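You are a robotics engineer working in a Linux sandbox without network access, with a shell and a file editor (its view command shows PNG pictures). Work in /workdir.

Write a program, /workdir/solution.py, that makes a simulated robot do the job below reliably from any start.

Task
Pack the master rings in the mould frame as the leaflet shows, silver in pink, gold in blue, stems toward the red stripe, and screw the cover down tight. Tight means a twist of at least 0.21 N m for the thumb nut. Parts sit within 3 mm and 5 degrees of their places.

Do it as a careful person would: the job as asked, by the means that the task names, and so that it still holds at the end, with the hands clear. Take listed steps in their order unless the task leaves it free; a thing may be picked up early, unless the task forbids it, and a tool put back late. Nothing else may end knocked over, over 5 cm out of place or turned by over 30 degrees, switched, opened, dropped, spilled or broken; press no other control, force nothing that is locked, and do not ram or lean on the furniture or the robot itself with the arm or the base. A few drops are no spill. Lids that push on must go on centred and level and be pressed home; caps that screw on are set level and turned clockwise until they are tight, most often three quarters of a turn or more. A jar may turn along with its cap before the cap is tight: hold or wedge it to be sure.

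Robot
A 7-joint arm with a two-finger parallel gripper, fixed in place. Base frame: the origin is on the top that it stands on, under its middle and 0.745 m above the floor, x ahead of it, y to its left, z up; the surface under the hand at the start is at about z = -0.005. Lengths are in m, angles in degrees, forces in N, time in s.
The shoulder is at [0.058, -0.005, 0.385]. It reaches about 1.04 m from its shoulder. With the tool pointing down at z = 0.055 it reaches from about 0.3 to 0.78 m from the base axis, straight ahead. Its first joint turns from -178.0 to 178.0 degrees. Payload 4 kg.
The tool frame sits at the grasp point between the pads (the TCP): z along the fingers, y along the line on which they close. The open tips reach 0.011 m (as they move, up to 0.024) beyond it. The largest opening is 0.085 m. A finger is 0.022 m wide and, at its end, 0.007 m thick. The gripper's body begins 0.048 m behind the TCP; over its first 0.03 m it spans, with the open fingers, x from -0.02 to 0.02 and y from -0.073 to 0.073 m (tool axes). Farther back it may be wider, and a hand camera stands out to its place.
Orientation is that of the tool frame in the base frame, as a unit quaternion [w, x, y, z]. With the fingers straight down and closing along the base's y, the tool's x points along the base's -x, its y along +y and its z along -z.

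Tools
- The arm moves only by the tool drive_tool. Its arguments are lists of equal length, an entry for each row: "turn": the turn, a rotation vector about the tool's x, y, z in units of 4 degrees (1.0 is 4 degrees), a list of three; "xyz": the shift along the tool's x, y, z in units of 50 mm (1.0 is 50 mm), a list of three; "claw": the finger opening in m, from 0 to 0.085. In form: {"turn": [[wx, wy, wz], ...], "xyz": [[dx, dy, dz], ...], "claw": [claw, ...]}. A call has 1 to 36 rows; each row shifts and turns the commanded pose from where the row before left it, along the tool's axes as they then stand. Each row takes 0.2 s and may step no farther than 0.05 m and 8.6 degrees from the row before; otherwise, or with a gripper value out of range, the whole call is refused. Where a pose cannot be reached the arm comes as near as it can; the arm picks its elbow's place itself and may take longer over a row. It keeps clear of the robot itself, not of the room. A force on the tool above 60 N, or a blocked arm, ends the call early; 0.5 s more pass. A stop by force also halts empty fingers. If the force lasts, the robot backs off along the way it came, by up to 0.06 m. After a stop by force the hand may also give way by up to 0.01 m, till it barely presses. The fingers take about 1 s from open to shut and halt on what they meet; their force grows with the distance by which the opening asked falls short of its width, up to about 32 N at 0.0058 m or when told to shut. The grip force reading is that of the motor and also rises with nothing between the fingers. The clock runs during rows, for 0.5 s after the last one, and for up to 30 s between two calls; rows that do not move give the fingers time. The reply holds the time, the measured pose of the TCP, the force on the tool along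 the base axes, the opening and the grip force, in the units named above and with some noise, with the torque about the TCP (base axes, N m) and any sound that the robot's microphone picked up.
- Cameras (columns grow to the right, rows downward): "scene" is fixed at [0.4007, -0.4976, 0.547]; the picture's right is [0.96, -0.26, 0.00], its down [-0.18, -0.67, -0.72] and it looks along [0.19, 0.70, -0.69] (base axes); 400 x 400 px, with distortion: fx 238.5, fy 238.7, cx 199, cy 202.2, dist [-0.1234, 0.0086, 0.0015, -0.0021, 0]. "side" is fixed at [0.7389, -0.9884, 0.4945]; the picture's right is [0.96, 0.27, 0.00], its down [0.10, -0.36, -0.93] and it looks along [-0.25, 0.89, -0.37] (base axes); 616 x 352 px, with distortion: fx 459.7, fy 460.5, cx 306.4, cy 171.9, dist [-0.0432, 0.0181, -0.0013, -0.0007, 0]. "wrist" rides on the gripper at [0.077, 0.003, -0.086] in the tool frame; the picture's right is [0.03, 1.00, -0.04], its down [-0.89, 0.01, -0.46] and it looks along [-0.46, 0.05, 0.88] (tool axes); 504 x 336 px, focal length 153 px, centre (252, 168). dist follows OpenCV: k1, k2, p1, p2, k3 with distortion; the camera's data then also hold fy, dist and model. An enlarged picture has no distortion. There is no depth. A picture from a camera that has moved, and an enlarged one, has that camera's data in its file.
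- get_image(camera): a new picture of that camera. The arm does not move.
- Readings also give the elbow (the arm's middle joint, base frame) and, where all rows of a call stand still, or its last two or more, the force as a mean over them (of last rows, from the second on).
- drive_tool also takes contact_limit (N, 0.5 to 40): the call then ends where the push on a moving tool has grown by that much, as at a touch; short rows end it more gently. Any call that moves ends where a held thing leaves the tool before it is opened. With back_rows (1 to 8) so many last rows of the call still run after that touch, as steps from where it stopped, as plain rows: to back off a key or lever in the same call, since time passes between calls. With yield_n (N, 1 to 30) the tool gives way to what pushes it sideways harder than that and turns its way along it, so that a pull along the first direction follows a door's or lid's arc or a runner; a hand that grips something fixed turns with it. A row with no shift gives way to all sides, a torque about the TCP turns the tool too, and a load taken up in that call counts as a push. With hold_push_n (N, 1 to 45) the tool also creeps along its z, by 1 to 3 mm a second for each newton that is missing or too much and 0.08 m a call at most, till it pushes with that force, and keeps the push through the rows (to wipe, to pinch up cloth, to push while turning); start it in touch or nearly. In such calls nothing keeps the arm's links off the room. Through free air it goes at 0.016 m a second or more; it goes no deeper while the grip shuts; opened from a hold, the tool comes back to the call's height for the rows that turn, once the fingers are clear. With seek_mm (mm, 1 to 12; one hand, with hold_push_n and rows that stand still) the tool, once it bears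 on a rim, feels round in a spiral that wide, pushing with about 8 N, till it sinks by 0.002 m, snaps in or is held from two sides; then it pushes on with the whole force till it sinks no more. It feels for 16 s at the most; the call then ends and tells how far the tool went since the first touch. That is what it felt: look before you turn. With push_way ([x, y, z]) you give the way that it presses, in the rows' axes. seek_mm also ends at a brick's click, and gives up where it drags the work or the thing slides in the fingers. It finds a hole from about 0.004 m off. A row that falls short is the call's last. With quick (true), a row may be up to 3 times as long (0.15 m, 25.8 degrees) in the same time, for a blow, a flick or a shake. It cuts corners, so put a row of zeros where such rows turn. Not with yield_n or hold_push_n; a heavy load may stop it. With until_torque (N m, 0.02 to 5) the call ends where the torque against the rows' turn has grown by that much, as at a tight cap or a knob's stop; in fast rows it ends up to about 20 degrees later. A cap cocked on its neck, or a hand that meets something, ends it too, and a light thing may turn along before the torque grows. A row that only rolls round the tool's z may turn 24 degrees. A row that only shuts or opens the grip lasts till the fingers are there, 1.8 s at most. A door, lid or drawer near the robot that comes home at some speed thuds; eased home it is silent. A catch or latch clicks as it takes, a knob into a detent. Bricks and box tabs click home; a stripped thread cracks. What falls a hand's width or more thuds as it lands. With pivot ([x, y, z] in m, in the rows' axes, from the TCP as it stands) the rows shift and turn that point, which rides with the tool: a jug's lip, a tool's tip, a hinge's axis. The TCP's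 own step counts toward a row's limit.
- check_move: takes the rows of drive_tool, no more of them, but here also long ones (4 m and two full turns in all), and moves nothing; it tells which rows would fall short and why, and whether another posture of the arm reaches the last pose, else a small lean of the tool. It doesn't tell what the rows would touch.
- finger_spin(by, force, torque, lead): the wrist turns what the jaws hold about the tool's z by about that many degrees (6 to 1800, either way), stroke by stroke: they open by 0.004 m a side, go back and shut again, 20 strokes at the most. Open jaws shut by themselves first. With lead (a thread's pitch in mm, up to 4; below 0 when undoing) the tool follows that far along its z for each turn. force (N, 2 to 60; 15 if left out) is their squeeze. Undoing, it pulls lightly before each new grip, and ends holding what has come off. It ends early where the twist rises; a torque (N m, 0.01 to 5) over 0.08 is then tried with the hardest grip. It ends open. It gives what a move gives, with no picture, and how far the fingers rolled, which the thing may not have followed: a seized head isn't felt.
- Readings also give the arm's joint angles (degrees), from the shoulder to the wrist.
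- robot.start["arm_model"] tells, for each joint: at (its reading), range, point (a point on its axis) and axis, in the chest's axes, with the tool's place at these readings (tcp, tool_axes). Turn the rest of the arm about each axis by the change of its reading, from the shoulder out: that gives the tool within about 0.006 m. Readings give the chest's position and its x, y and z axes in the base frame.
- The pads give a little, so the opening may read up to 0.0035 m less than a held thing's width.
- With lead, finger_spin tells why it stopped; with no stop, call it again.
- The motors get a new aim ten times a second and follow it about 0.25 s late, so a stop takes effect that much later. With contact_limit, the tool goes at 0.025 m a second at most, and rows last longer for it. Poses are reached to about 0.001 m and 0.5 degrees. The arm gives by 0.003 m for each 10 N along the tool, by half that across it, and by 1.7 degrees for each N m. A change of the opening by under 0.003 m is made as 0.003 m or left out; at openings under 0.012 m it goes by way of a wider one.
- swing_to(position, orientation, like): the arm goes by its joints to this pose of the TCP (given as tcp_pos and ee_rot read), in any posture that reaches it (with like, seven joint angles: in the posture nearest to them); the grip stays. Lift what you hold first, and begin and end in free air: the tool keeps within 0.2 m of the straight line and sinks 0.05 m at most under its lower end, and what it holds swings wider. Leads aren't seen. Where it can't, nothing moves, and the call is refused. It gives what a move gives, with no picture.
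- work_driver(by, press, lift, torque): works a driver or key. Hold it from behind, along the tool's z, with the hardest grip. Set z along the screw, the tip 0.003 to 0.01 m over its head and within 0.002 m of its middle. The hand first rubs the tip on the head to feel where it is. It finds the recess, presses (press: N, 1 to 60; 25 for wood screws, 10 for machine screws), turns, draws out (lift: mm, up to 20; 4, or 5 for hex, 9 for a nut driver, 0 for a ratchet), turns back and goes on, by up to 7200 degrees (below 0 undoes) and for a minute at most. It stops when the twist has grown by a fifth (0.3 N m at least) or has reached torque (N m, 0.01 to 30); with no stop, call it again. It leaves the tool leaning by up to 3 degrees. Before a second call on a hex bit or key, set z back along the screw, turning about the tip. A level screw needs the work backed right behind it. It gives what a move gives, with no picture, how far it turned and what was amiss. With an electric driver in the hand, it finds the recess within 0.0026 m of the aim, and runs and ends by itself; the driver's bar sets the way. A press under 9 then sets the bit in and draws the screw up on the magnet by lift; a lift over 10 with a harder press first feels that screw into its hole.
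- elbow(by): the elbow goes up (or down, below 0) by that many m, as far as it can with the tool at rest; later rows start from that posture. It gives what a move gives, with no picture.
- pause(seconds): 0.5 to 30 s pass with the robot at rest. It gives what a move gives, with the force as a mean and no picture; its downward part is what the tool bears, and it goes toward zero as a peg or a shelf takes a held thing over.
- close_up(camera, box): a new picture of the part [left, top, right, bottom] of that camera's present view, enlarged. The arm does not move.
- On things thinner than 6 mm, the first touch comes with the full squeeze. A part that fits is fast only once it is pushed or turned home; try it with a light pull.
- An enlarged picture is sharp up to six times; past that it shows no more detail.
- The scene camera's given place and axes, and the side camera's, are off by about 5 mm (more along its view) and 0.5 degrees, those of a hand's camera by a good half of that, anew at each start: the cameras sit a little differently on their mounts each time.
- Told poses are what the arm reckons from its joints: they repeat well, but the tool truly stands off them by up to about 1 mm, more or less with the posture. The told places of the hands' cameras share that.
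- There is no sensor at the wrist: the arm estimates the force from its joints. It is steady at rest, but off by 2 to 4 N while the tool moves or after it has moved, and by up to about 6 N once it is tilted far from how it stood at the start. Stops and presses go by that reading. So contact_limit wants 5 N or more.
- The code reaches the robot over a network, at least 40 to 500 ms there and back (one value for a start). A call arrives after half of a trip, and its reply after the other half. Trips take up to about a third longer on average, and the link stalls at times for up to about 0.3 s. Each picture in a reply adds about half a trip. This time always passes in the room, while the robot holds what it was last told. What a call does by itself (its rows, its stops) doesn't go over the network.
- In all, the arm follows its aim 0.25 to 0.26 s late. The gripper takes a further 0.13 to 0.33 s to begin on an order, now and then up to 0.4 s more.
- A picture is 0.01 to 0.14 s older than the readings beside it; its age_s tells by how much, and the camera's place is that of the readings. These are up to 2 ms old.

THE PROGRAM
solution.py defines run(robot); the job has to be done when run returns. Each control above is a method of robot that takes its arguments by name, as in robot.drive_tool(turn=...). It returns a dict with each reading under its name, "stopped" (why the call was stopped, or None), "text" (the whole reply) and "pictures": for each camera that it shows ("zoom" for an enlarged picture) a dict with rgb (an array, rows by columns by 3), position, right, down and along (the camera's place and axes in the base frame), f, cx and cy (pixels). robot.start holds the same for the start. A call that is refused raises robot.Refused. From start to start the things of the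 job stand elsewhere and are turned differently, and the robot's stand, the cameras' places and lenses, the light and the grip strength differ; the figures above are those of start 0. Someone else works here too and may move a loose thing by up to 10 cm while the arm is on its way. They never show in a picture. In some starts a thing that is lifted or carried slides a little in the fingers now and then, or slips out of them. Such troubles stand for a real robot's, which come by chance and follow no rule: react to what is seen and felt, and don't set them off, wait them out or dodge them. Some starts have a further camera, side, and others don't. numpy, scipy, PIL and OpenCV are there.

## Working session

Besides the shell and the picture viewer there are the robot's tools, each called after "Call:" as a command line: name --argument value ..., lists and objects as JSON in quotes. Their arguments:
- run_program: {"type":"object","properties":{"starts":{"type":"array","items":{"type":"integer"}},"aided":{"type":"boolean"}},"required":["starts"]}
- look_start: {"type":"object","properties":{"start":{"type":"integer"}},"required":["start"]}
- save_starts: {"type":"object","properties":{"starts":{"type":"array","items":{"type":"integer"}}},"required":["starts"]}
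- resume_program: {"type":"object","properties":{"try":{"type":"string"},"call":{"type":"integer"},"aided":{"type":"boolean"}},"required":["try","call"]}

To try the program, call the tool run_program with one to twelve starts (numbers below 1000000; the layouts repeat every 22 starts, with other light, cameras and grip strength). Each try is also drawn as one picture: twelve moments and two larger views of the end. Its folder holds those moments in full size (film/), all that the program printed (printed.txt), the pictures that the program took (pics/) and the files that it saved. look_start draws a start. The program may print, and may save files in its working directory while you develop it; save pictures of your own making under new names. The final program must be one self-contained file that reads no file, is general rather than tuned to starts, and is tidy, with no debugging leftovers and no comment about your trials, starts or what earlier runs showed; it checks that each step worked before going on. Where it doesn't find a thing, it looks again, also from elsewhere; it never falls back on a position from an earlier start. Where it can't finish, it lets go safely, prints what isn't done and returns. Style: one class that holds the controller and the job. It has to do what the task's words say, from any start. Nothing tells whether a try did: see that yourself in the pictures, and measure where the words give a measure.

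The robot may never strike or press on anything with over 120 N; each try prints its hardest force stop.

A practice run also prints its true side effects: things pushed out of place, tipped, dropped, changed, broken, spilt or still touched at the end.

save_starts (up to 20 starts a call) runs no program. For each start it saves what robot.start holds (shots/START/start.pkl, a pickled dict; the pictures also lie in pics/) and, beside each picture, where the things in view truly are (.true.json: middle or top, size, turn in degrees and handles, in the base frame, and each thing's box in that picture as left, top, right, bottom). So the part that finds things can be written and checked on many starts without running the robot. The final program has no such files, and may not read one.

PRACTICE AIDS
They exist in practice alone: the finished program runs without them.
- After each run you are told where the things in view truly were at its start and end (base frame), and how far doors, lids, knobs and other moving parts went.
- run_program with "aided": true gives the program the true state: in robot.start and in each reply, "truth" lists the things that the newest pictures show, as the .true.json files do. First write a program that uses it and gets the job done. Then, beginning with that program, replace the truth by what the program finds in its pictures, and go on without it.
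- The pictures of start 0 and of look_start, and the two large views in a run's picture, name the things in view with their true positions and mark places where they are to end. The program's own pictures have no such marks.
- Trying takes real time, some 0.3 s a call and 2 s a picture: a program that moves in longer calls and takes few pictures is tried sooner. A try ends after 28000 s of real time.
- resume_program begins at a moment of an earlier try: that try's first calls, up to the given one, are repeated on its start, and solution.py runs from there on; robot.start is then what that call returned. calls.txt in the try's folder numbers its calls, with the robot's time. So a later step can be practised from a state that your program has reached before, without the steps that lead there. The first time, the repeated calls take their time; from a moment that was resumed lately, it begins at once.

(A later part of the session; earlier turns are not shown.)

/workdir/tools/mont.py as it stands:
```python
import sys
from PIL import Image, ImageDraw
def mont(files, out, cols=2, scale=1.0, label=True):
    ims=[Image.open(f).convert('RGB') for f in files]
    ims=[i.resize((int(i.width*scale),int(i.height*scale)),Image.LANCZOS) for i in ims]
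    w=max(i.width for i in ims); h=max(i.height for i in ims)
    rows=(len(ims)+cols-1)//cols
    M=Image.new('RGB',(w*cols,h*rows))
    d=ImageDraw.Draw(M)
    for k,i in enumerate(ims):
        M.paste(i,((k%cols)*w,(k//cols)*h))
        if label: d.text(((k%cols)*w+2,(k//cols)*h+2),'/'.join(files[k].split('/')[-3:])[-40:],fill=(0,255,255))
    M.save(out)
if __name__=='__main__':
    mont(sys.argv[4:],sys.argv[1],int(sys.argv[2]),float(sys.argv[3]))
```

View /workdir/tmp/a.png

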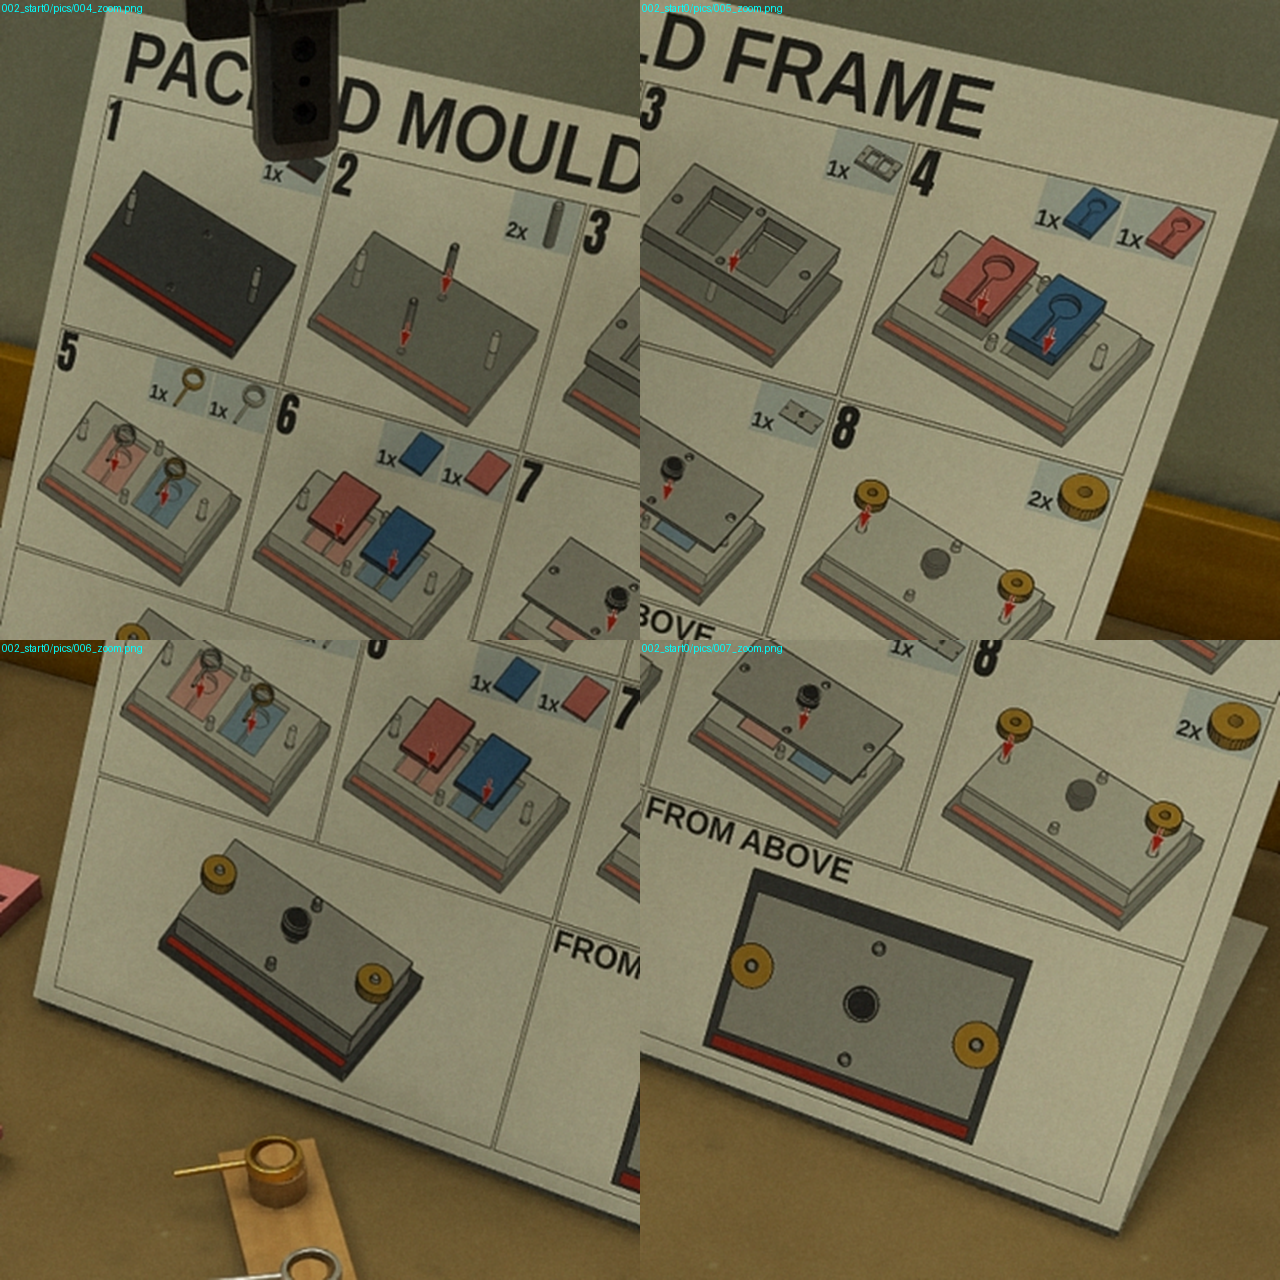

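View /workdir/tmp/b.png

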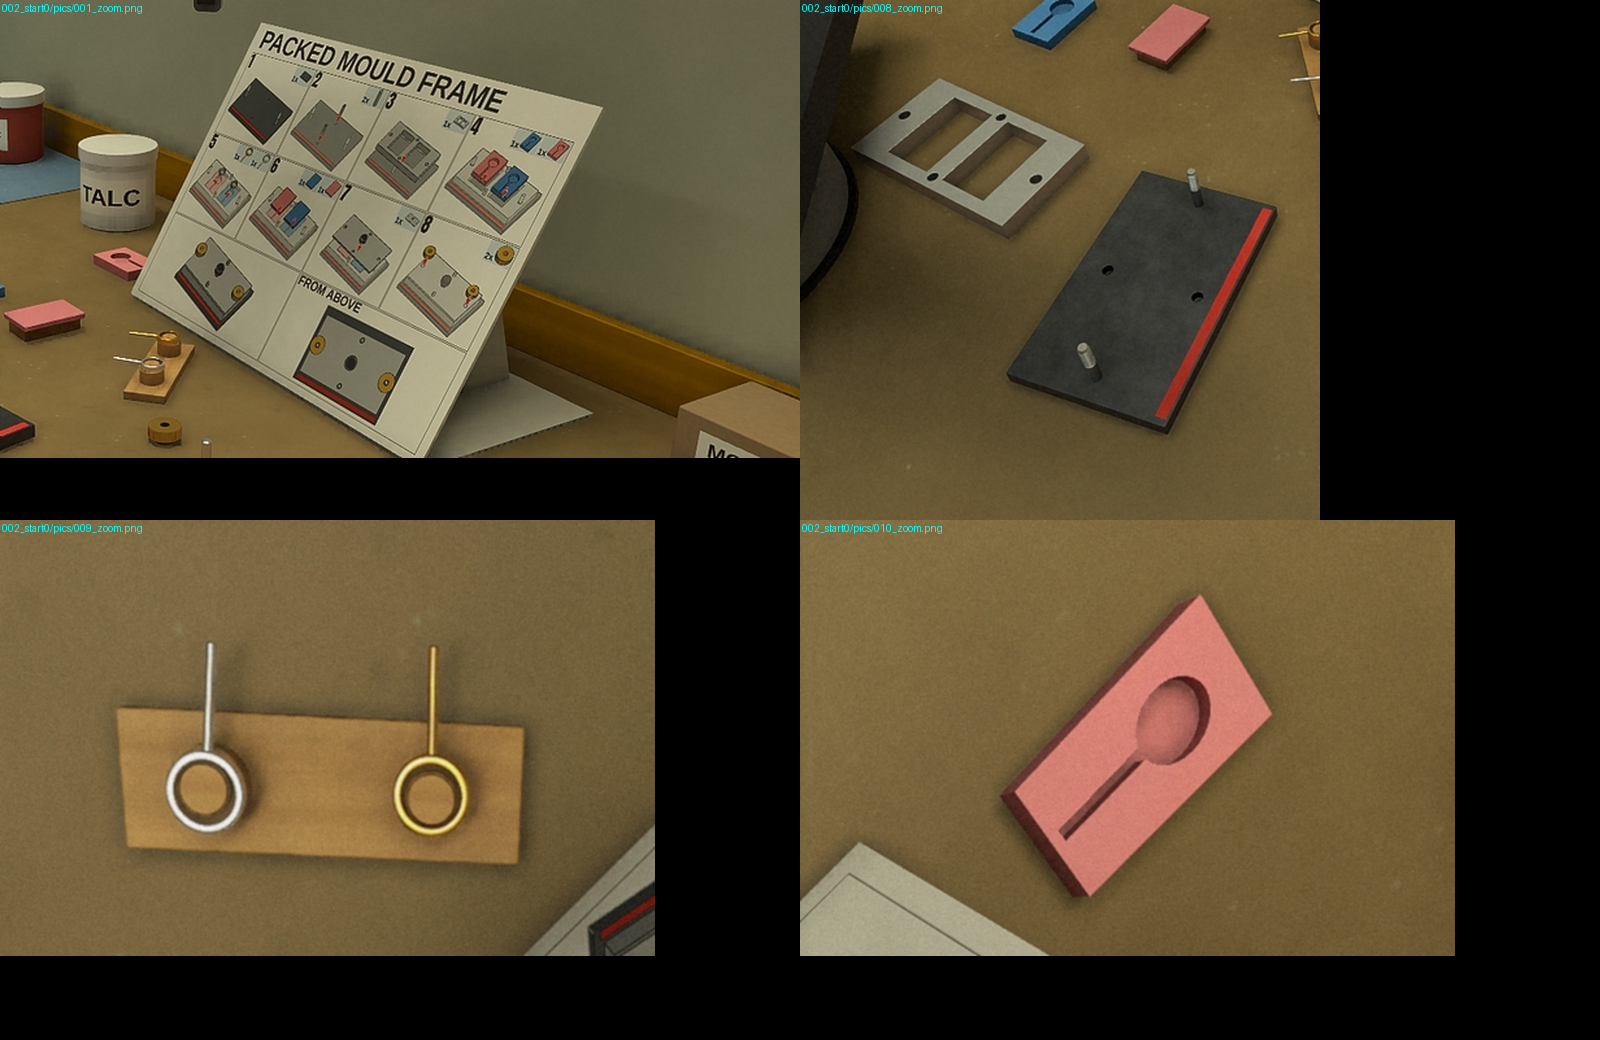

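```bash
cd /workdir; python3 tools/mont.py tmp/a.png 4 1.1 $(for i in 0 1 2 3 4 5 6 7 8 9 10 11; do echo shots/$i/pics/000_scene.png; done); python3 tools/mont.py tmp/b.png 4 1.1 $(for i in 12 13 14 15 16 17 18 19; do echo shots/$i/pics/000_scene.png; done)
cat > tools/truth.py <<'EOF'
import json,glob
def things(s):
    out=[]
    for f in sorted(glob.glob(f'/workdir/shots/{s}/pics/*.true.json')):
        for t in json.load(open(f))['things']:
            if not any(o['name']==t['name'] and o['centre']==t['centre'] for o in out): out.append(t)
    return out
EOF
python3 - <<'EOF'
import sys; sys.path.insert(0,'tools')
from truth import things
import collections, numpy as np, pickle
by=collections.defaultdict(list)
for s in range(20):
    for t in things(s): by[t['name']].append((s,t))
for n,l in by.items():
    c=np.array([t['centre'] for s,t in l]); sz=np.array([t['size'] for s,t in l]); r=np.hypot(c[:,0]-0.06,c[:,1])
    print(n,len(l),'x',c[:,0].min(),c[:,0].max(),'y',c[:,1].min(),c[:,1].max(),'r',r.min().round(3),r.max().round(3),'size',sz.min(0),sz.max(0),'tilt',set(t['tilt'] for s,t in l), set(k for s,t in l for k in t))
for s in range(20):
    d=pickle.load(open(f'shots/{s}/start.pkl','rb'))
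    p=d['pictures']
    T=things(s)
    print(s,d['tcp_pos'],d['ee_rot'],p['scene']['position'],p['scene']['f'],p['scene']['rgb'].shape,p['wrist']['f'],p['wrist']['position']-d['tcp_pos'],T[0]['foot_top_z'],T[0]['centre'],T[0]['yaw'],T[0]['size'])
EOF
```

```text
mould clamp base 20 x 0.221 0.55 y -0.257 0.414 r 0.267 0.501 size [0.175 0.115 0.052] [0.194 0.127 0.057] tilt {0} {'box', 'size', 'foot_top_z', 'centre', 'tilt', 'name', 'yaw'}
double mould frame 20 x 0.186 0.775 y -0.395 0.311 r 0.143 0.718 size [0.163 0.089 0.018] [0.18  0.098 0.019] tilt {0} {'box', 'size', 'foot_top_z', 'centre', 'tilt', 'name', 'yaw'}
cover plate 20 x 0.122 0.779 y -0.43 0.663 r 0.159 0.748 size [0.163 0.089 0.025] [0.18  0.098 0.028] tilt {0} {'box', 'size', 'foot_top_z', 'centre', 'tilt', 'name', 'yaw'}
guide pin 38 x 0.323 0.784 y -0.285 0.466 r 0.341 0.741 size [0.007 0.007 0.037] [0.008 0.008 0.041] tilt {0} {'size', 'foot_top_z', 'centre', 'tilt', 'name', 'yaw'}
rubber bed 40 x -0.015 0.718 y -0.163 0.694 r 0.133 0.844 size [0.042 0.066 0.011] [0.047 0.074 0.012] tilt {0} {'box', 'size', 'foot_top_z', 'centre', 'tilt', 'name', 'yaw'}
master ring 40 x 0.355 0.762 y -0.314 0.461 r 0.345 0.75 size [0.021 0.047 0.006] [0.023 0.053 0.006] tilt {0} {'box', 'size', 'foot_top_z', 'centre', 'tilt', 'name', 'yaw'}
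rubber pad 40 x 0.014 0.945 y -0.375 0.778 r 0.268 0.918 size [0.042 0.066 0.006] [0.047 0.074 0.007] tilt {0} {'box', 'size', 'foot_top_z', 'centre', 'tilt', 'name', 'yaw'}
thumb nut 40 x 0.242 0.884 y -0.478 0.486 r 0.259 0.852 size [0.027 0.027 0.014] [0.03  0.03  0.015] tilt {0} {'box', 'size', 'foot_top_z', 'centre', 'tilt', 'name', 'yaw'}
leaflet 9 x 0.376 0.651 y -0.148 0.536 r 0.573 0.651 size [0.404 0.185 0.255] [0.45  0.206 0.284] tilt {0} {'box', 'size', 'foot_top_z', 'centre', 'tilt', 'name', 'yaw'}
ring rest 11 x 0.372 0.667 y -0.292 0.431 r 0.381 0.674 size [0.105 0.034 0.022] [0.117 0.038 0.026] tilt {0} {'box', 'size', 'foot_top_z', 'centre', 'tilt', 'name', 'yaw'}
wooden block 9 x 0.062 0.825 y -0.356 0.302 r 0.295 0.798 size [0.03  0.056 0.011] [0.034 0.064 0.013] tilt {0} {'box', 'size', 'foot_top_z', 'centre', 'tilt', 'name', 'yaw'}
pin block 10 x 0.331 0.715 y -0.305 0.319 r 0.329 0.71 size [0.158 0.041 0.015] [0.174 0.045 0.016] tilt {0} {'box', 'size', 'foot_top_z', 'centre', 'tilt', 'name', 'yaw'}
talc jar 1 x -0.068 -0.068 y 0.599 0.599 r 0.613 0.613 size [0.084 0.084 0.093] [0.084 0.084 0.093] tilt {0} {'box', 'size', 'foot_top_z', 'centre', 'tilt', 'name', 'yaw'}
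scrap tray 1 x 0.624 0.624 y -0.363 -0.363 r 0.671 0.671 size [0.142 0.116 0.024] [0.142 0.116 0.024] tilt {0} {'box', 'size', 'foot_top_z', 'centre', 'tilt', 'name', 'yaw'}
0 [0.5358, 0.0928, 0.3344] [0.001, 0.0, 1.0, 0.001] [ 0.4007 -0.4976  0.547 ] 238.5 (400, 400, 3) 152.6 [-0.0779  0.003   0.0859] [-0.005, 0.047] [0.333, -0.129, 0.021] 57.0 [0.177, 0.116, 0.052]
1 [0.3661, -0.2938, 0.3151] [-0.001, 0.001, 1.0, 0.0] [0.2207 0.4975 0.5445] 213.4 (400, 400, 3) 147.0 [-0.0761  0.0016  0.0829] [-0.008, 0.048] [0.338, -0.101, 0.02] -139.0 [0.189, 0.124, 0.056]
2 [0.3422, -0.4217, 0.3303] [-0.001, 0.0, 1.0, -0.001] [0.2207 0.4973 0.5479] 229.2 (400, 400, 3) 144.6 [-0.0774 -0.0044  0.0822] [-0.004, 0.05] [0.433, -0.257, 0.023] 93.0 [0.184, 0.12, 0.054]
3 [0.567, 0.1049, 0.2878] [0.0, 0.001, 1.0, 0.0] [ 0.221  -0.4976  0.5494] 168.8 (400, 400, 3) 141.5 [-0.0777 -0.001   0.0836] [-0.002, 0.052] [0.351, 0.073, 0.025] -127.0 [0.183, 0.119, 0.054]
4 [0.2902, -0.3669, 0.245] [0.0, 0.0, 1.0, 0.0] [0.052  0.6475 0.5497] 224.6 (400, 400, 3) 171.8 [-0.0747  0.0012  0.0816] [-0.003, 0.05] [0.55, -0.106, 0.024] -49.0 [0.178, 0.116, 0.052]
5 [0.5033, 0.2057, 0.2896] [0.0, 0.001, 1.0, 0.001] [0.2214 0.4983 0.5488] 214.0 (400, 400, 3) 167.1 [-0.0785  0.0023  0.0839] [-0.002, 0.05] [0.334, -0.139, 0.024] -156.0 [0.178, 0.116, 0.053]
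6 [0.4824, -0.2521, 0.3353] [0.001, 0.001, 1.0, -0.001] [ 0.2212 -0.4977  0.5488] 184.3 (400, 400, 3) 161.5 [-0.0789 -0.0059  0.0832] [-0.003, 0.05] [0.39, -0.104, 0.024] -152.0 [0.178, 0.116, 0.052]
7 [0.1714, 0.4841, 0.2735] [0.0, 0.0, 1.0, 0.0] [ 0.3993 -0.4974  0.7056] 194.5 (400, 400, 3) 159.7 [-0.0771  0.0029  0.0813] [-0.006, 0.047] [0.427, 0.146, 0.02] -100.0 [0.179, 0.117, 0.053]
8 [0.3947, 0.3737, 0.3008] [0.001, -0.001, 1.0, 0.0] [ 0.4005 -0.4971  0.7073] 207.1 (400, 400, 3) 156.4 [-0.0849 -0.002   0.0823] [-0.005, 0.047] [0.481, 0.182, 0.021] -17.0 [0.178, 0.116, 0.053]
9 [0.4565, -0.2484, 0.3443] [0.0, 0.0, 1.0, -0.001] [0.2202 0.4979 0.7078] 156.6 (400, 400, 3) 167.6 [-0.0819  0.0049  0.0853] [-0.004, 0.049] [0.325, 0.03, 0.022] -38.0 [0.18, 0.117, 0.053]
10 [0.3437, -0.421, 0.2935] [0.0, 0.0, 1.0, 0.0] [0.051  0.4974 0.7051] 222.9 (400, 400, 3) 161.1 [-0.0828 -0.0051  0.0838] [-0.007, 0.045] [0.517, -0.132, 0.019] -45.0 [0.175, 0.115, 0.052]
11 [0.4815, 0.1151, 0.3241] [0.0, 0.0, 1.0, 0.0] [ 0.4001 -0.6474  0.7071] 214.8 (400, 400, 3) 169.1 [-0.0788 -0.0024  0.0819] [-0.004, 0.048] [0.491, 0.157, 0.022] -17.0 [0.177, 0.115, 0.052]
12 [0.4422, 0.3432, 0.2947] [0.0, 0.0, 1.0, 0.0] [ 0.4001 -0.497   0.5468] 215.3 (400, 400, 3) 149.7 [-0.0823 -0.0027  0.0824] [-0.006, 0.046] [0.453, 0.162, 0.02] 164.0 [0.176, 0.115, 0.052]
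13 [0.4967, 0.1245, 0.3125] [0.001, 0.002, 1.0, 0.0] [ 0.4001 -0.4968  0.5505] 184.7 (400, 400, 3) 146.9 [-0.0833 -0.0003  0.0798] [-0.003, 0.053] [0.509, -0.001, 0.025] 109.0 [0.189, 0.124, 0.056]
14 [0.4713, 0.2026, 0.3157] [-0.001, 0.001, 1.0, 0.0] [ 0.2212 -0.6469  0.5507] 212.3 (400, 400, 3) 158.0 [-0.0832  0.0027  0.084 ] [-0.003, 0.054] [0.475, 0.064, 0.025] 106.0 [0.194, 0.127, 0.057]
15 [0.4364, 0.3463, 0.291] [0.0, -0.001, 1.0, 0.0] [0.2207 0.6491 0.7042] 213.6 (400, 400, 3) 170.4 [-0.0801  0.002   0.085 ] [-0.007, 0.048] [0.221, 0.414, 0.02] -113.0 [0.188, 0.123, 0.055]
16 [0.4968, -0.29, 0.2875] [0.001, -0.001, 1.0, -0.001] [0.2202 0.4974 0.5433] 206.2 (400, 400, 3) 169.7 [-0.0762  0.0045  0.0833] [-0.009, 0.046] [0.365, -0.134, 0.019] 119.0 [0.188, 0.123, 0.055]
17 [0.5336, -0.0857, 0.2768] [0.0, 0.0, 1.0, 0.0] [0.3998 0.4981 0.7057] 227.1 (400, 400, 3) 143.4 [-0.0833  0.0003  0.084 ] [-0.006, 0.049] [0.497, 0.109, 0.021] -176.0 [0.189, 0.123, 0.056]
18 [0.4809, -0.2459, 0.344] [0.0, 0.0, 1.0, -0.001] [0.0498 0.6473 0.7066] 173.0 (400, 400, 3) 169.9 [-0.0804 -0.0031  0.0823] [-0.005, 0.048] [0.339, -0.202, 0.021] -15.0 [0.179, 0.117, 0.053]
19 [0.5496, -0.0552, 0.2473] [0.0, 0.0, 1.0, 0.0] [0.0513 0.4989 0.7065] 178.9 (400, 400, 3) 160.0 [-0.0775  0.0008  0.0847] [-0.005, 0.05] [0.46, 0.192, 0.022] -137.0 [0.186, 0.121, 0.055]
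```

View /workdir/tmp/a.png

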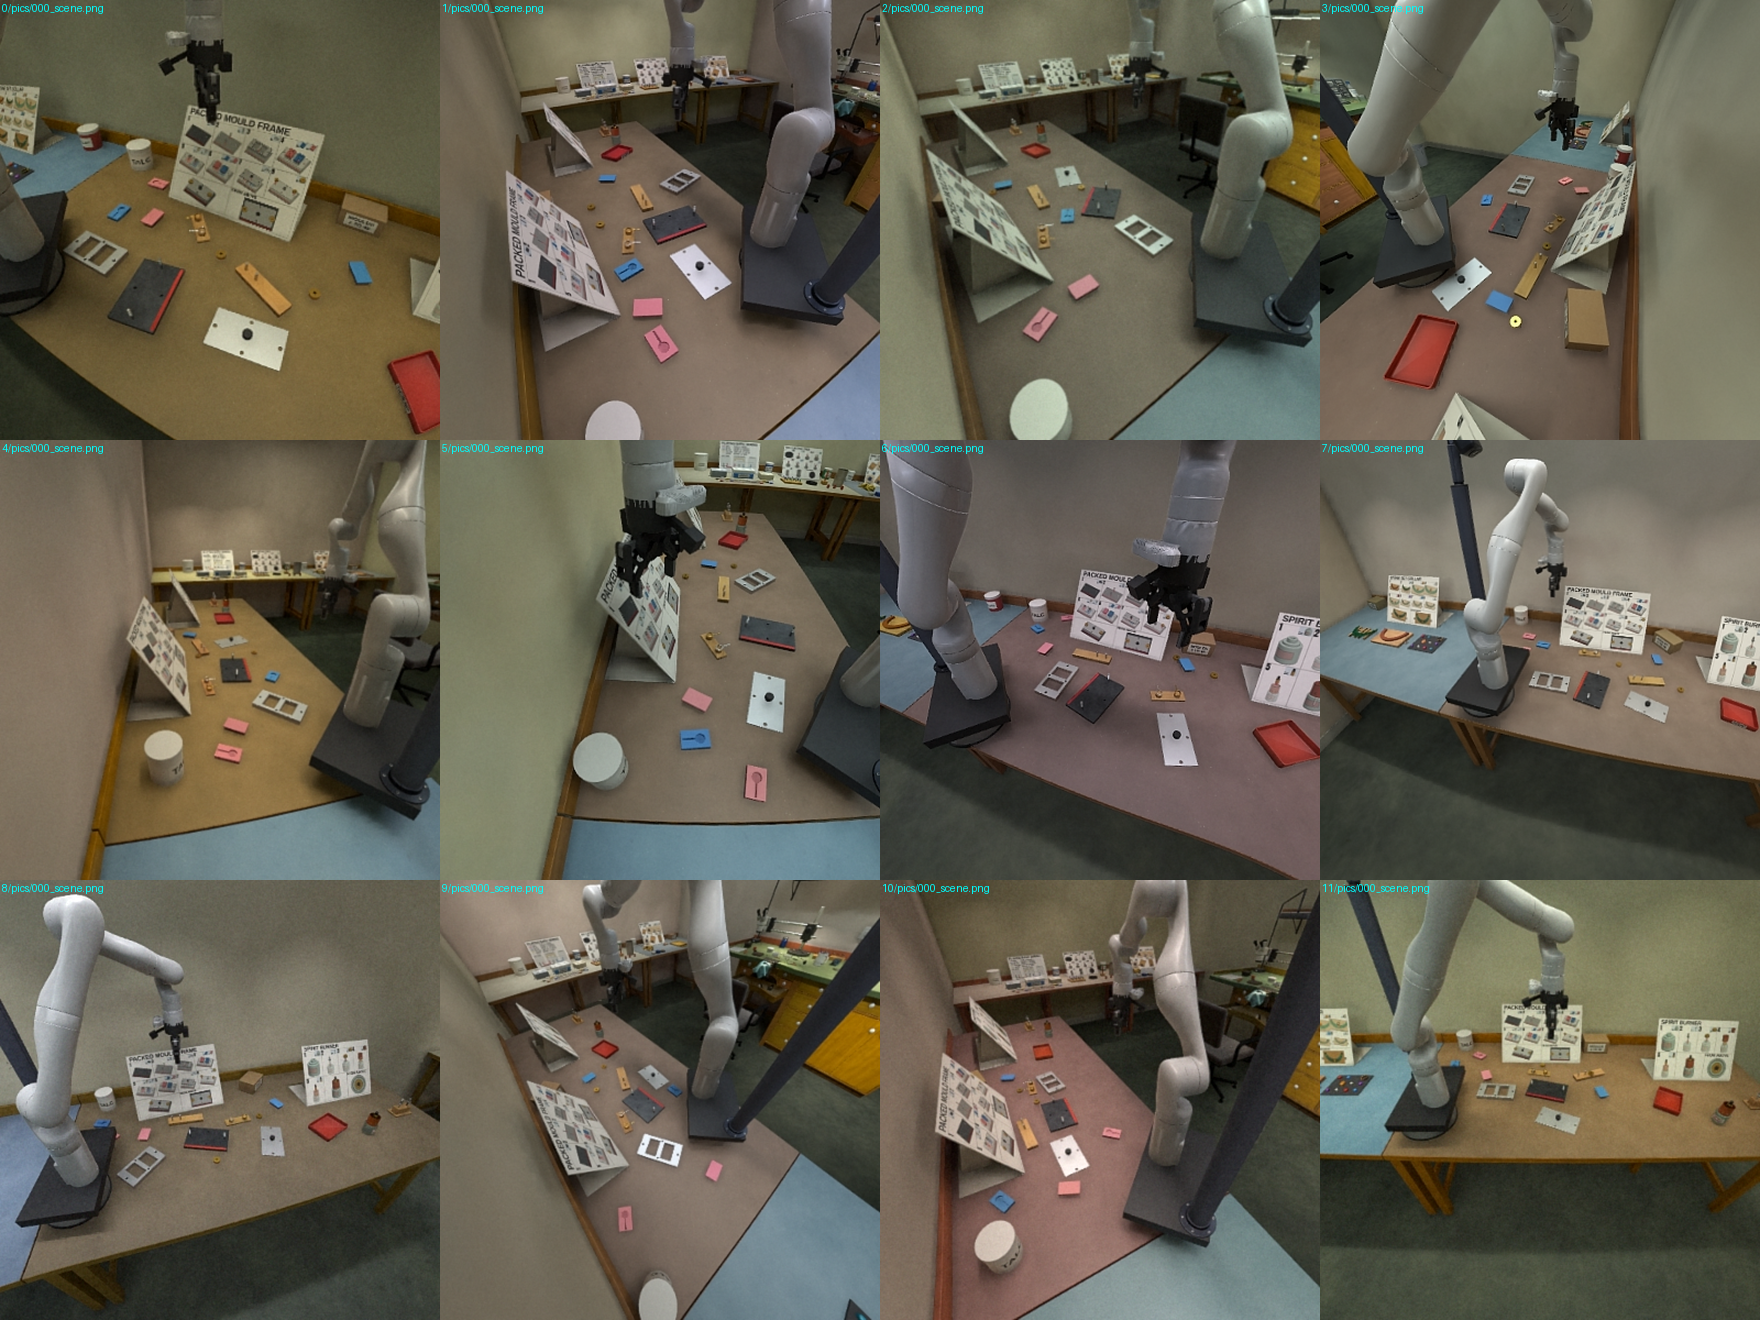

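```bash
cd /workdir; python3 -c "import matplotlib; print(matplotlib.__version__)"; pip list 2>/dev/null | head -50; which gcc g++ cc; free -g; cat > tools/maps.py <<'EOF'
import sys; sys.path.insert(0,'/workdir/tools')
from truth import things
import numpy as np, cv2, pickle
col={'mould clamp base':(40,40,40),'double mould frame':(150,150,150),'cover plate':(200,120,200),'guide pin':(0,0,255),'rubber bed':(255,0,0),'master ring':(0,160,160),'rubber pad':(255,160,0),'thumb nut':(0,120,255),'leaflet':(0,160,0)}
def draw(s,S=330):
    im=np.full((int(1.5*S),int(1.25*S),3),255,np.uint8)
    P=lambda x,y:(int((x+0.2)*S),int((0.9-y)*S))
    for r in (0.24,0.72): cv2.circle(im,P(0.06,0),int(r*S),(220,220,220),1)
    cv2.circle(im,P(0.06,0),int(0.046*S),(0,0,0),1)
    for t in things(s):
        c=np.array(t['centre'][:2]); a=np.radians(t['yaw']); R=np.array([[np.cos(a),-np.sin(a)],[np.sin(a),np.cos(a)]])
        pts=[P(*(c+R@(np.array(k)*t['size'][:2]/2))) for k in ((1,1),(1,-1),(-1,-1),(-1,1))]
        cv2.polylines(im,[np.array(pts)],True,col.get(t['name'],(120,160,200)),1,cv2.LINE_AA)
        if t['name'] in('mould clamp base','rubber bed','master ring','leaflet'): cv2.line(im,P(*c),P(*(c+R@np.array([0,-t['size'][1]/2]))),(0,0,255),1)
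    d=pickle.load(open(f'/workdir/shots/{s}/start.pkl','rb'))
    cv2.drawMarker(im,P(*d['tcp_pos'][:2]),(0,0,0),cv2.MARKER_CROSS,8)
    cv2.putText(im,str(s),(5,20),0,0.7,(0,0,0),2)
    cv2.rectangle(im,(0,0),(im.shape[1]-1,im.shape[0]-1),(0,0,0))
    return im
ims=[draw(s) for s in range(20)]
cv2.imwrite('/workdir/tmp/a.png',np.vstack([np.hstack(ims[i:i+5]) for i in range(0,20,5)]))
EOF
python3 tools/maps.py
```

```text
               total        used        free      shared  buff/cache   available
Mem:               3           0           3           0           0           3
Swap:              0           0           0Traceback (most recent call last):
  File "<string>", line 1, in <module>
    import matplotlib; print(matplotlib.__version__)
    ^^^^^^^^^^^^^^^^^
ModuleNotFoundError: No module named 'matplotlib'
which: no gcc in (/usr/local/sbin:/usr/local/bin:/usr/sbin:/usr/bin:/sbin:/bin)
which: no g++ in (/usr/local/sbin:/usr/local/bin:/usr/sbin:/usr/bin:/sbin:/bin)
which: no cc in (/usr/local/sbin:/usr/local/bin:/usr/sbin:/usr/bin:/sbin:/bin)
```

View /workdir/tmp/a.png

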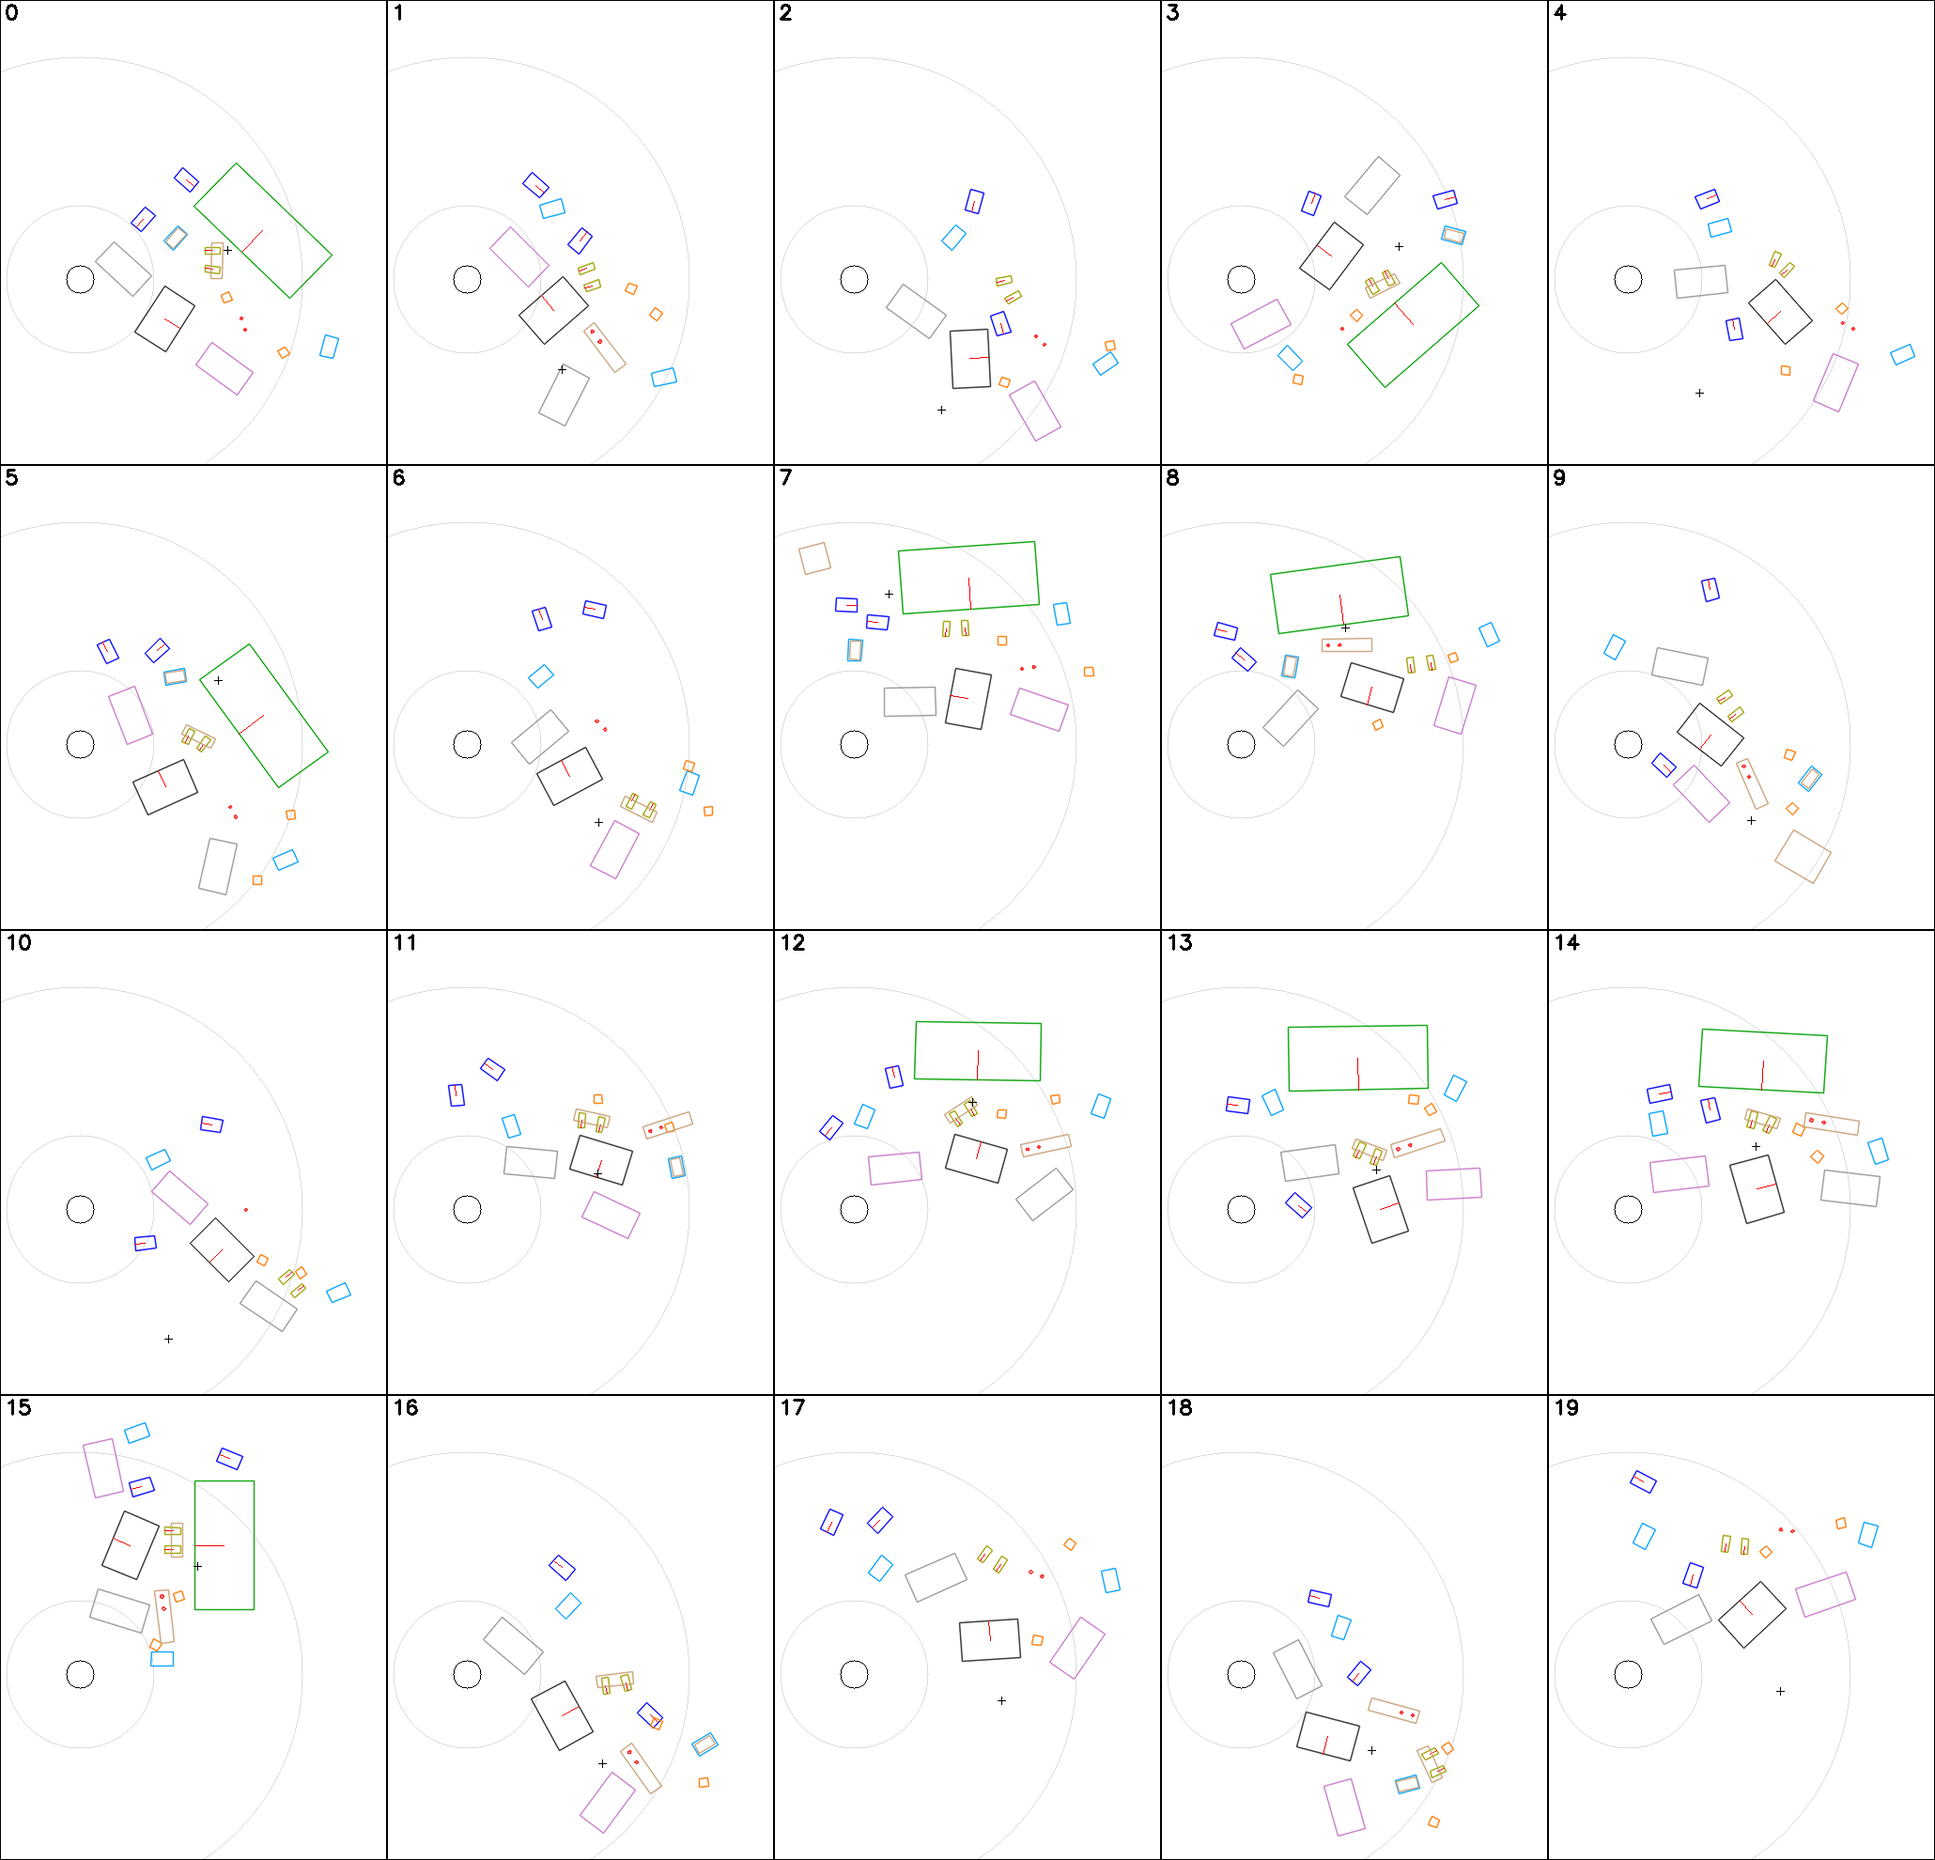

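Call:
save_starts --starts '[22,23,24,25,26,27,28,29,30,31,32,33,34,35,36,37,38,39,40,41]'

```text
shots/22: start.pkl, pics/000_scene.true.json, pics/000_wrist.true.json, pics/000_side.true.json
shots/23: start.pkl, pics/000_scene.true.json, pics/000_wrist.true.json, pics/000_side.true.json
shots/24: start.pkl, pics/000_scene.true.json, pics/000_wrist.true.json, pics/000_side.true.json
shots/25: start.pkl, pics/000_scene.true.json, pics/000_wrist.true.json, pics/000_side.true.json
shots/26: start.pkl, pics/000_scene.true.json, pics/000_wrist.true.json, pics/000_side.true.json
shots/27: start.pkl, pics/000_scene.true.json, pics/000_wrist.true.json, pics/000_side.true.json
shots/28: start.pkl, pics/000_scene.true.json, pics/000_wrist.true.json, pics/000_side.true.json
shots/29: start.pkl, pics/000_scene.true.json, pics/000_wrist.true.json, pics/000_side.true.json
shots/30: start.pkl, pics/000_scene.true.json, pics/000_wrist.true.json, pics/000_side.true.json
shots/31: start.pkl, pics/000_scene.true.json, pics/000_wrist.true.json, pics/000_side.true.json
shots/32: start.pkl, pics/000_scene.true.json, pics/000_wrist.true.json, pics/000_side.true.json
shots/33: start.pkl, pics/000_scene.true.json, pics/000_wrist.true.json, pics/000_side.true.json
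shots/34: start.pkl, pics/000_scene.true.json, pics/000_wrist.true.json, pics/000_side.true.json
shots/35: start.pkl, pics/000_scene.true.json, pics/000_wrist.true.json, pics/000_side.true.json
shots/36: start.pkl, pics/000_scene.true.json, pics/000_wrist.true.json, pics/000_side.true.json
shots/37: start.pkl, pics/000_scene.true.json, pics/000_wrist.true.json, pics/000_side.true.json
shots/38: start.pkl, pics/000_scene.true.json, pics/000_wrist.true.json, pics/000_side.true.json
shots/39: start.pkl, pics/000_scene.true.json, pics/000_wrist.true.json, pics/000_side.true.json
shots/40: start.pkl, pics/000_scene.true.json, pics/000_wrist.true.json, pics/000_side.true.json
shots/41: start.pkl, pics/000_scene.true.json, pics/000_wrist.true.json, pics/000_side.true.json
```

```bash
cd /workdir; python3 - <<'EOF'
import sys; sys.path.insert(0,'tools')
from truth import things
import numpy as np
for s in (4,26,16,38,11,33):
    print(s,'; '.join(f"{t['name'].split()[-1]} {t['centre']} {t['yaw']}" for t in things(s)))
import os
print([ (s,len(os.listdir(f'shots/{s}/pics'))) for s in range(22,42)])
for s in list(range(20))+list(range(22,42)):
    T=things(s)
    print(s,T[0]['size'][0],[ (t['name'].split()[-1],round(float(np.hypot(t['centre'][0]-0.06,t['centre'][1])),2), int((t['yaw']+90-np.degrees(np.arctan2(t['centre'][1],t['centre'][0]-0.06))+90)%180-90)) for t in T if not 0.25<np.hypot(t['centre'][0]-0.06,t['centre'][1])<0.71 and t['name'] not in('wooden block','ring rest','pin block')], [t for t in T if t['tilt']])
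EOF
```

```text
4 base [0.55, -0.106, 0.024] -49.0; frame [0.294, -0.008, 0.006] 6.0; plate [0.729, -0.334, 0.01] 67.0; pin [0.751, -0.142, 0.02] -136.0; bed [0.314, 0.258, 0.003] 112.0; ring [0.571, 0.03, 0.019] -45.0; pad [0.354, 0.165, 0.012] -75.0; pin [0.784, -0.16, 0.02] -65.0; bed [0.401, -0.163, 0.003] -170.0; ring [0.533, 0.063, 0.019] -23.0; pad [0.945, -0.243, 0.012] -66.0; nut [0.749, -0.096, 0.004] -47.0; nut [0.567, -0.296, 0.004] -93.0
26 base [0.55, -0.106, 0.024] -49.0; frame [0.294, -0.008, 0.006] 6.0; plate [0.729, -0.334, 0.01] 67.0; pin [0.751, -0.142, 0.02] -136.0; bed [0.314, 0.258, 0.003] 112.0; ring [0.571, 0.03, 0.019] -45.0; pad [0.354, 0.165, 0.012] -75.0; pin [0.784, -0.16, 0.02] -65.0; bed [0.401, -0.163, 0.003] -170.0; ring [0.533, 0.063, 0.019] -23.0; pad [0.945, -0.243, 0.012] -66.0; nut [0.749, -0.096, 0.004] -47.0; nut [0.567, -0.296, 0.004] -93.0; jar [0.402, 0.401, 0.048] -58.0; block [0.354, 0.165, 0.003] -75.0; leaflet [0.735, 0.137, 0.14] -42.0
16 base [0.365, -0.134, 0.019] 119.0; frame [0.208, 0.09, 0.0] -40.0; plate [0.512, -0.416, 0.004] 53.0; pin [0.582, -0.253, 0.015] -82.0; bed [0.365, 0.343, -0.003] -131.0; ring [0.506, -0.038, 0.014] 7.0; pad [0.384, 0.22, 0.006] -43.0; pin [0.605, -0.285, 0.015] 118.0; bed [0.649, -0.133, -0.003] 47.0; ring [0.572, -0.029, 0.014] 15.0; pad [0.825, -0.228, 0.006] -59.0; nut [0.822, -0.35, -0.002] 95.0; nut [0.67, -0.161, 0.01] -114.0; block [0.619, -0.305, -0.001] -55.0; rest [0.536, -0.019, 0.003] 7.0; block [0.825, -0.228, -0.003] -59.0
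38 base [0.364, -0.134, 0.019] 119.0; frame [0.208, 0.09, 0.0] -40.0; plate [0.512, -0.417, 0.004] 53.0; pin [0.582, -0.253, 0.015] -82.0; bed [0.365, 0.343, -0.003] -131.0; ring [0.506, -0.038, 0.014] 7.0; pad [0.384, 0.219, 0.006] -43.0; pin [0.605, -0.285, 0.015] 118.0; bed [0.648, -0.134, -0.003] 47.0; ring [0.572, -0.029, 0.014] 15.0; pad [0.825, -0.228, 0.006] -59.0; nut [0.822, -0.35, -0.002] 95.0; nut [0.67, -0.161, 0.01] -114.0; leaflet [0.656, 0.14, 0.119] -43.0; block [0.384, 0.219, -0.003] -43.0; rest [0.536, -0.019, 0.003] 7.0
11 base [0.491, 0.157, 0.022] -17.0; frame [0.263, 0.15, 0.004] -6.0; plate [0.523, -0.019, 0.008] -25.0; pin [0.649, 0.251, 0.018] -174.0; bed [0.14, 0.451, 0.001] -124.0; ring [0.429, 0.286, 0.017] -5.0; pad [0.202, 0.267, 0.011] 19.0; pin [0.684, 0.263, 0.018] -42.0; bed [0.024, 0.366, 0.001] -174.0; ring [0.488, 0.272, 0.017] -12.0; pad [0.735, 0.135, 0.011] 12.0; nut [0.481, 0.355, 0.003] -177.0; nut [0.712, 0.263, 0.018] -162.0; rest [0.461, 0.292, 0.007] -12.0; block [0.735, 0.135, 0.002] 12.0; block [0.706, 0.27, 0.003] 18.0
33 base [0.491, 0.157, 0.022] -17.0; frame [0.263, 0.15, 0.004] -6.0; plate [0.523, -0.019, 0.008] -25.0; pin [0.649, 0.252, 0.018] -174.0; bed [0.14, 0.451, 0.001] -124.0; ring [0.429, 0.286, 0.017] -5.0; pad [0.202, 0.267, 0.011] 19.0; pin [0.684, 0.263, 0.018] -42.0; bed [0.024, 0.366, 0.001] -174.0; ring [0.488, 0.272, 0.017] -12.0; pad [0.735, 0.135, 0.011] 12.0; nut [0.481, 0.355, 0.003] -177.0; nut [0.712, 0.263, 0.018] -162.0; jar [0.051, 0.545, 0.044] 23.0; leaflet [0.478, 0.48, 0.125] -2.0; block [0.202, 0.267, 0.002] 19.0
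[(22, 9), (23, 9), (24, 9), (25, 9), (26, 9), (27, 9), (28, 9), (29, 9), (30, 9), (31, 9), (32, 9), (33, 9), (34, 9), (35, 9), (36, 9), (37, 9), (38, 9), (39, 9), (40, 9), (41, 9)]
0 0.177 [('frame', 0.14, 34), ('pad', 0.83, -89)] []
1 0.189 [('plate', 0.18, 21)] []
2 0.184 [('frame', 0.23, 81), ('plate', 0.72, 66), ('pad', 0.85, 53), ('nut', 0.85, 26)] []
3 0.183 [('plate', 0.16, 4)] []
4 0.178 [('frame', 0.23, -82), ('plate', 0.75, 3), ('pin', 0.74, 37), ('pad', 0.92, 39)] []
5 0.178 [('plate', 0.19, -8), ('pad', 0.76, 52), ('nut', 0.72, -52), ('nut', 0.72, 26)] []
6 0.178 [('frame', 0.23, -55), ('pad', 0.73, 78), ('nut', 0.81, 19), ('nut', 0.72, -14)] []
7 0.179 [('frame', 0.22, 53), ('pad', 0.79, 67), ('nut', 0.79, -15)] []
8 0.178 [('frame', 0.18, -70), ('pad', 0.87, -89), ('nut', 0.74, 0)] []
9 0.18 [('bed', 0.13, -10)] []
10 0.175 [('bed', 0.24, 34), ('ring', 0.75, 61), ('pad', 0.88, 41), ('nut', 0.74, -39)] []
11 0.177 [] []
12 0.176 [('plate', 0.19, 51), ('pad', 0.86, 47), ('nut', 0.74, 71)] []
13 0.189 [('bed', 0.18, -44), ('pad', 0.79, 34)] []
14 0.194 [('frame', 0.72, 77), ('plate', 0.2, 62), ('pad', 0.83, -85)] []
15 0.188 [('frame', 0.24, 14), ('pad', 0.8, -56), ('bed', 0.84, -77)] []
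16 0.188 [('frame', 0.17, 18), ('pad', 0.8, 47), ('nut', 0.84, 29)] []
17 0.189 [('plate', 0.72, -41), ('pad', 0.88, 81), ('nut', 0.81, -68)] []
18 0.179 [('frame', 0.18, 22), ('nut', 0.78, -75)] []
19 0.186 [('frame', 0.24, 71), ('pad', 0.89, 42), ('nut', 0.84, -22)] []
22 0.177 [('frame', 0.14, 34), ('pad', 0.83, -89)] []
23 0.189 [('plate', 0.18, 21)] []
24 0.184 [('frame', 0.23, 81), ('plate', 0.72, 66), ('pad', 0.85, 53), ('nut', 0.85, 26)] []
25 0.183 [('plate', 0.16, 4)] []
26 0.178 [('frame', 0.23, -82), ('plate', 0.75, 3), ('pin', 0.74, 37), ('pad', 0.92, 39)] []
27 0.178 [('plate', 0.19, -8), ('pad', 0.76, 52), ('nut', 0.72, -52), ('nut', 0.72, 26)] []
28 0.178 [('frame', 0.23, -55), ('pad', 0.73, 78), ('nut', 0.81, 19), ('nut', 0.72, -14)] []
29 0.179 [('frame', 0.22, 53), ('pad', 0.79, 67), ('nut', 0.79, -15)] []
30 0.178 [('frame', 0.18, -70), ('pad', 0.87, -89), ('nut', 0.74, 0)] []
31 0.18 [('bed', 0.13, -10)] []
32 0.175 [('bed', 0.24, 34), ('ring', 0.75, 61), ('pad', 0.88, 42), ('nut', 0.74, -39)] []
33 0.177 [] []
34 0.176 [('plate', 0.19, 51), ('pad', 0.86, 47), ('nut', 0.74, 71)] []
35 0.189 [('bed', 0.18, -44), ('pad', 0.79, 34)] []
36 0.194 [('frame', 0.72, 77), ('plate', 0.2, 62), ('pad', 0.83, -85)] []
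37 0.188 [('frame', 0.24, 14), ('pad', 0.8, -56), ('bed', 0.84, -77)] []
38 0.188 [('frame', 0.17, 18), ('pad', 0.8, 47), ('nut', 0.84, 29)] []
39 0.189 [('plate', 0.72, -41), ('pad', 0.88, 81), ('nut', 0.81, -68)] []
40 0.179 [('frame', 0.18, 22), ('nut', 0.78, -75)] []
41 0.186 [('frame', 0.24, 71), ('pad', 0.89, 42), ('nut', 0.84, -22)] []
```

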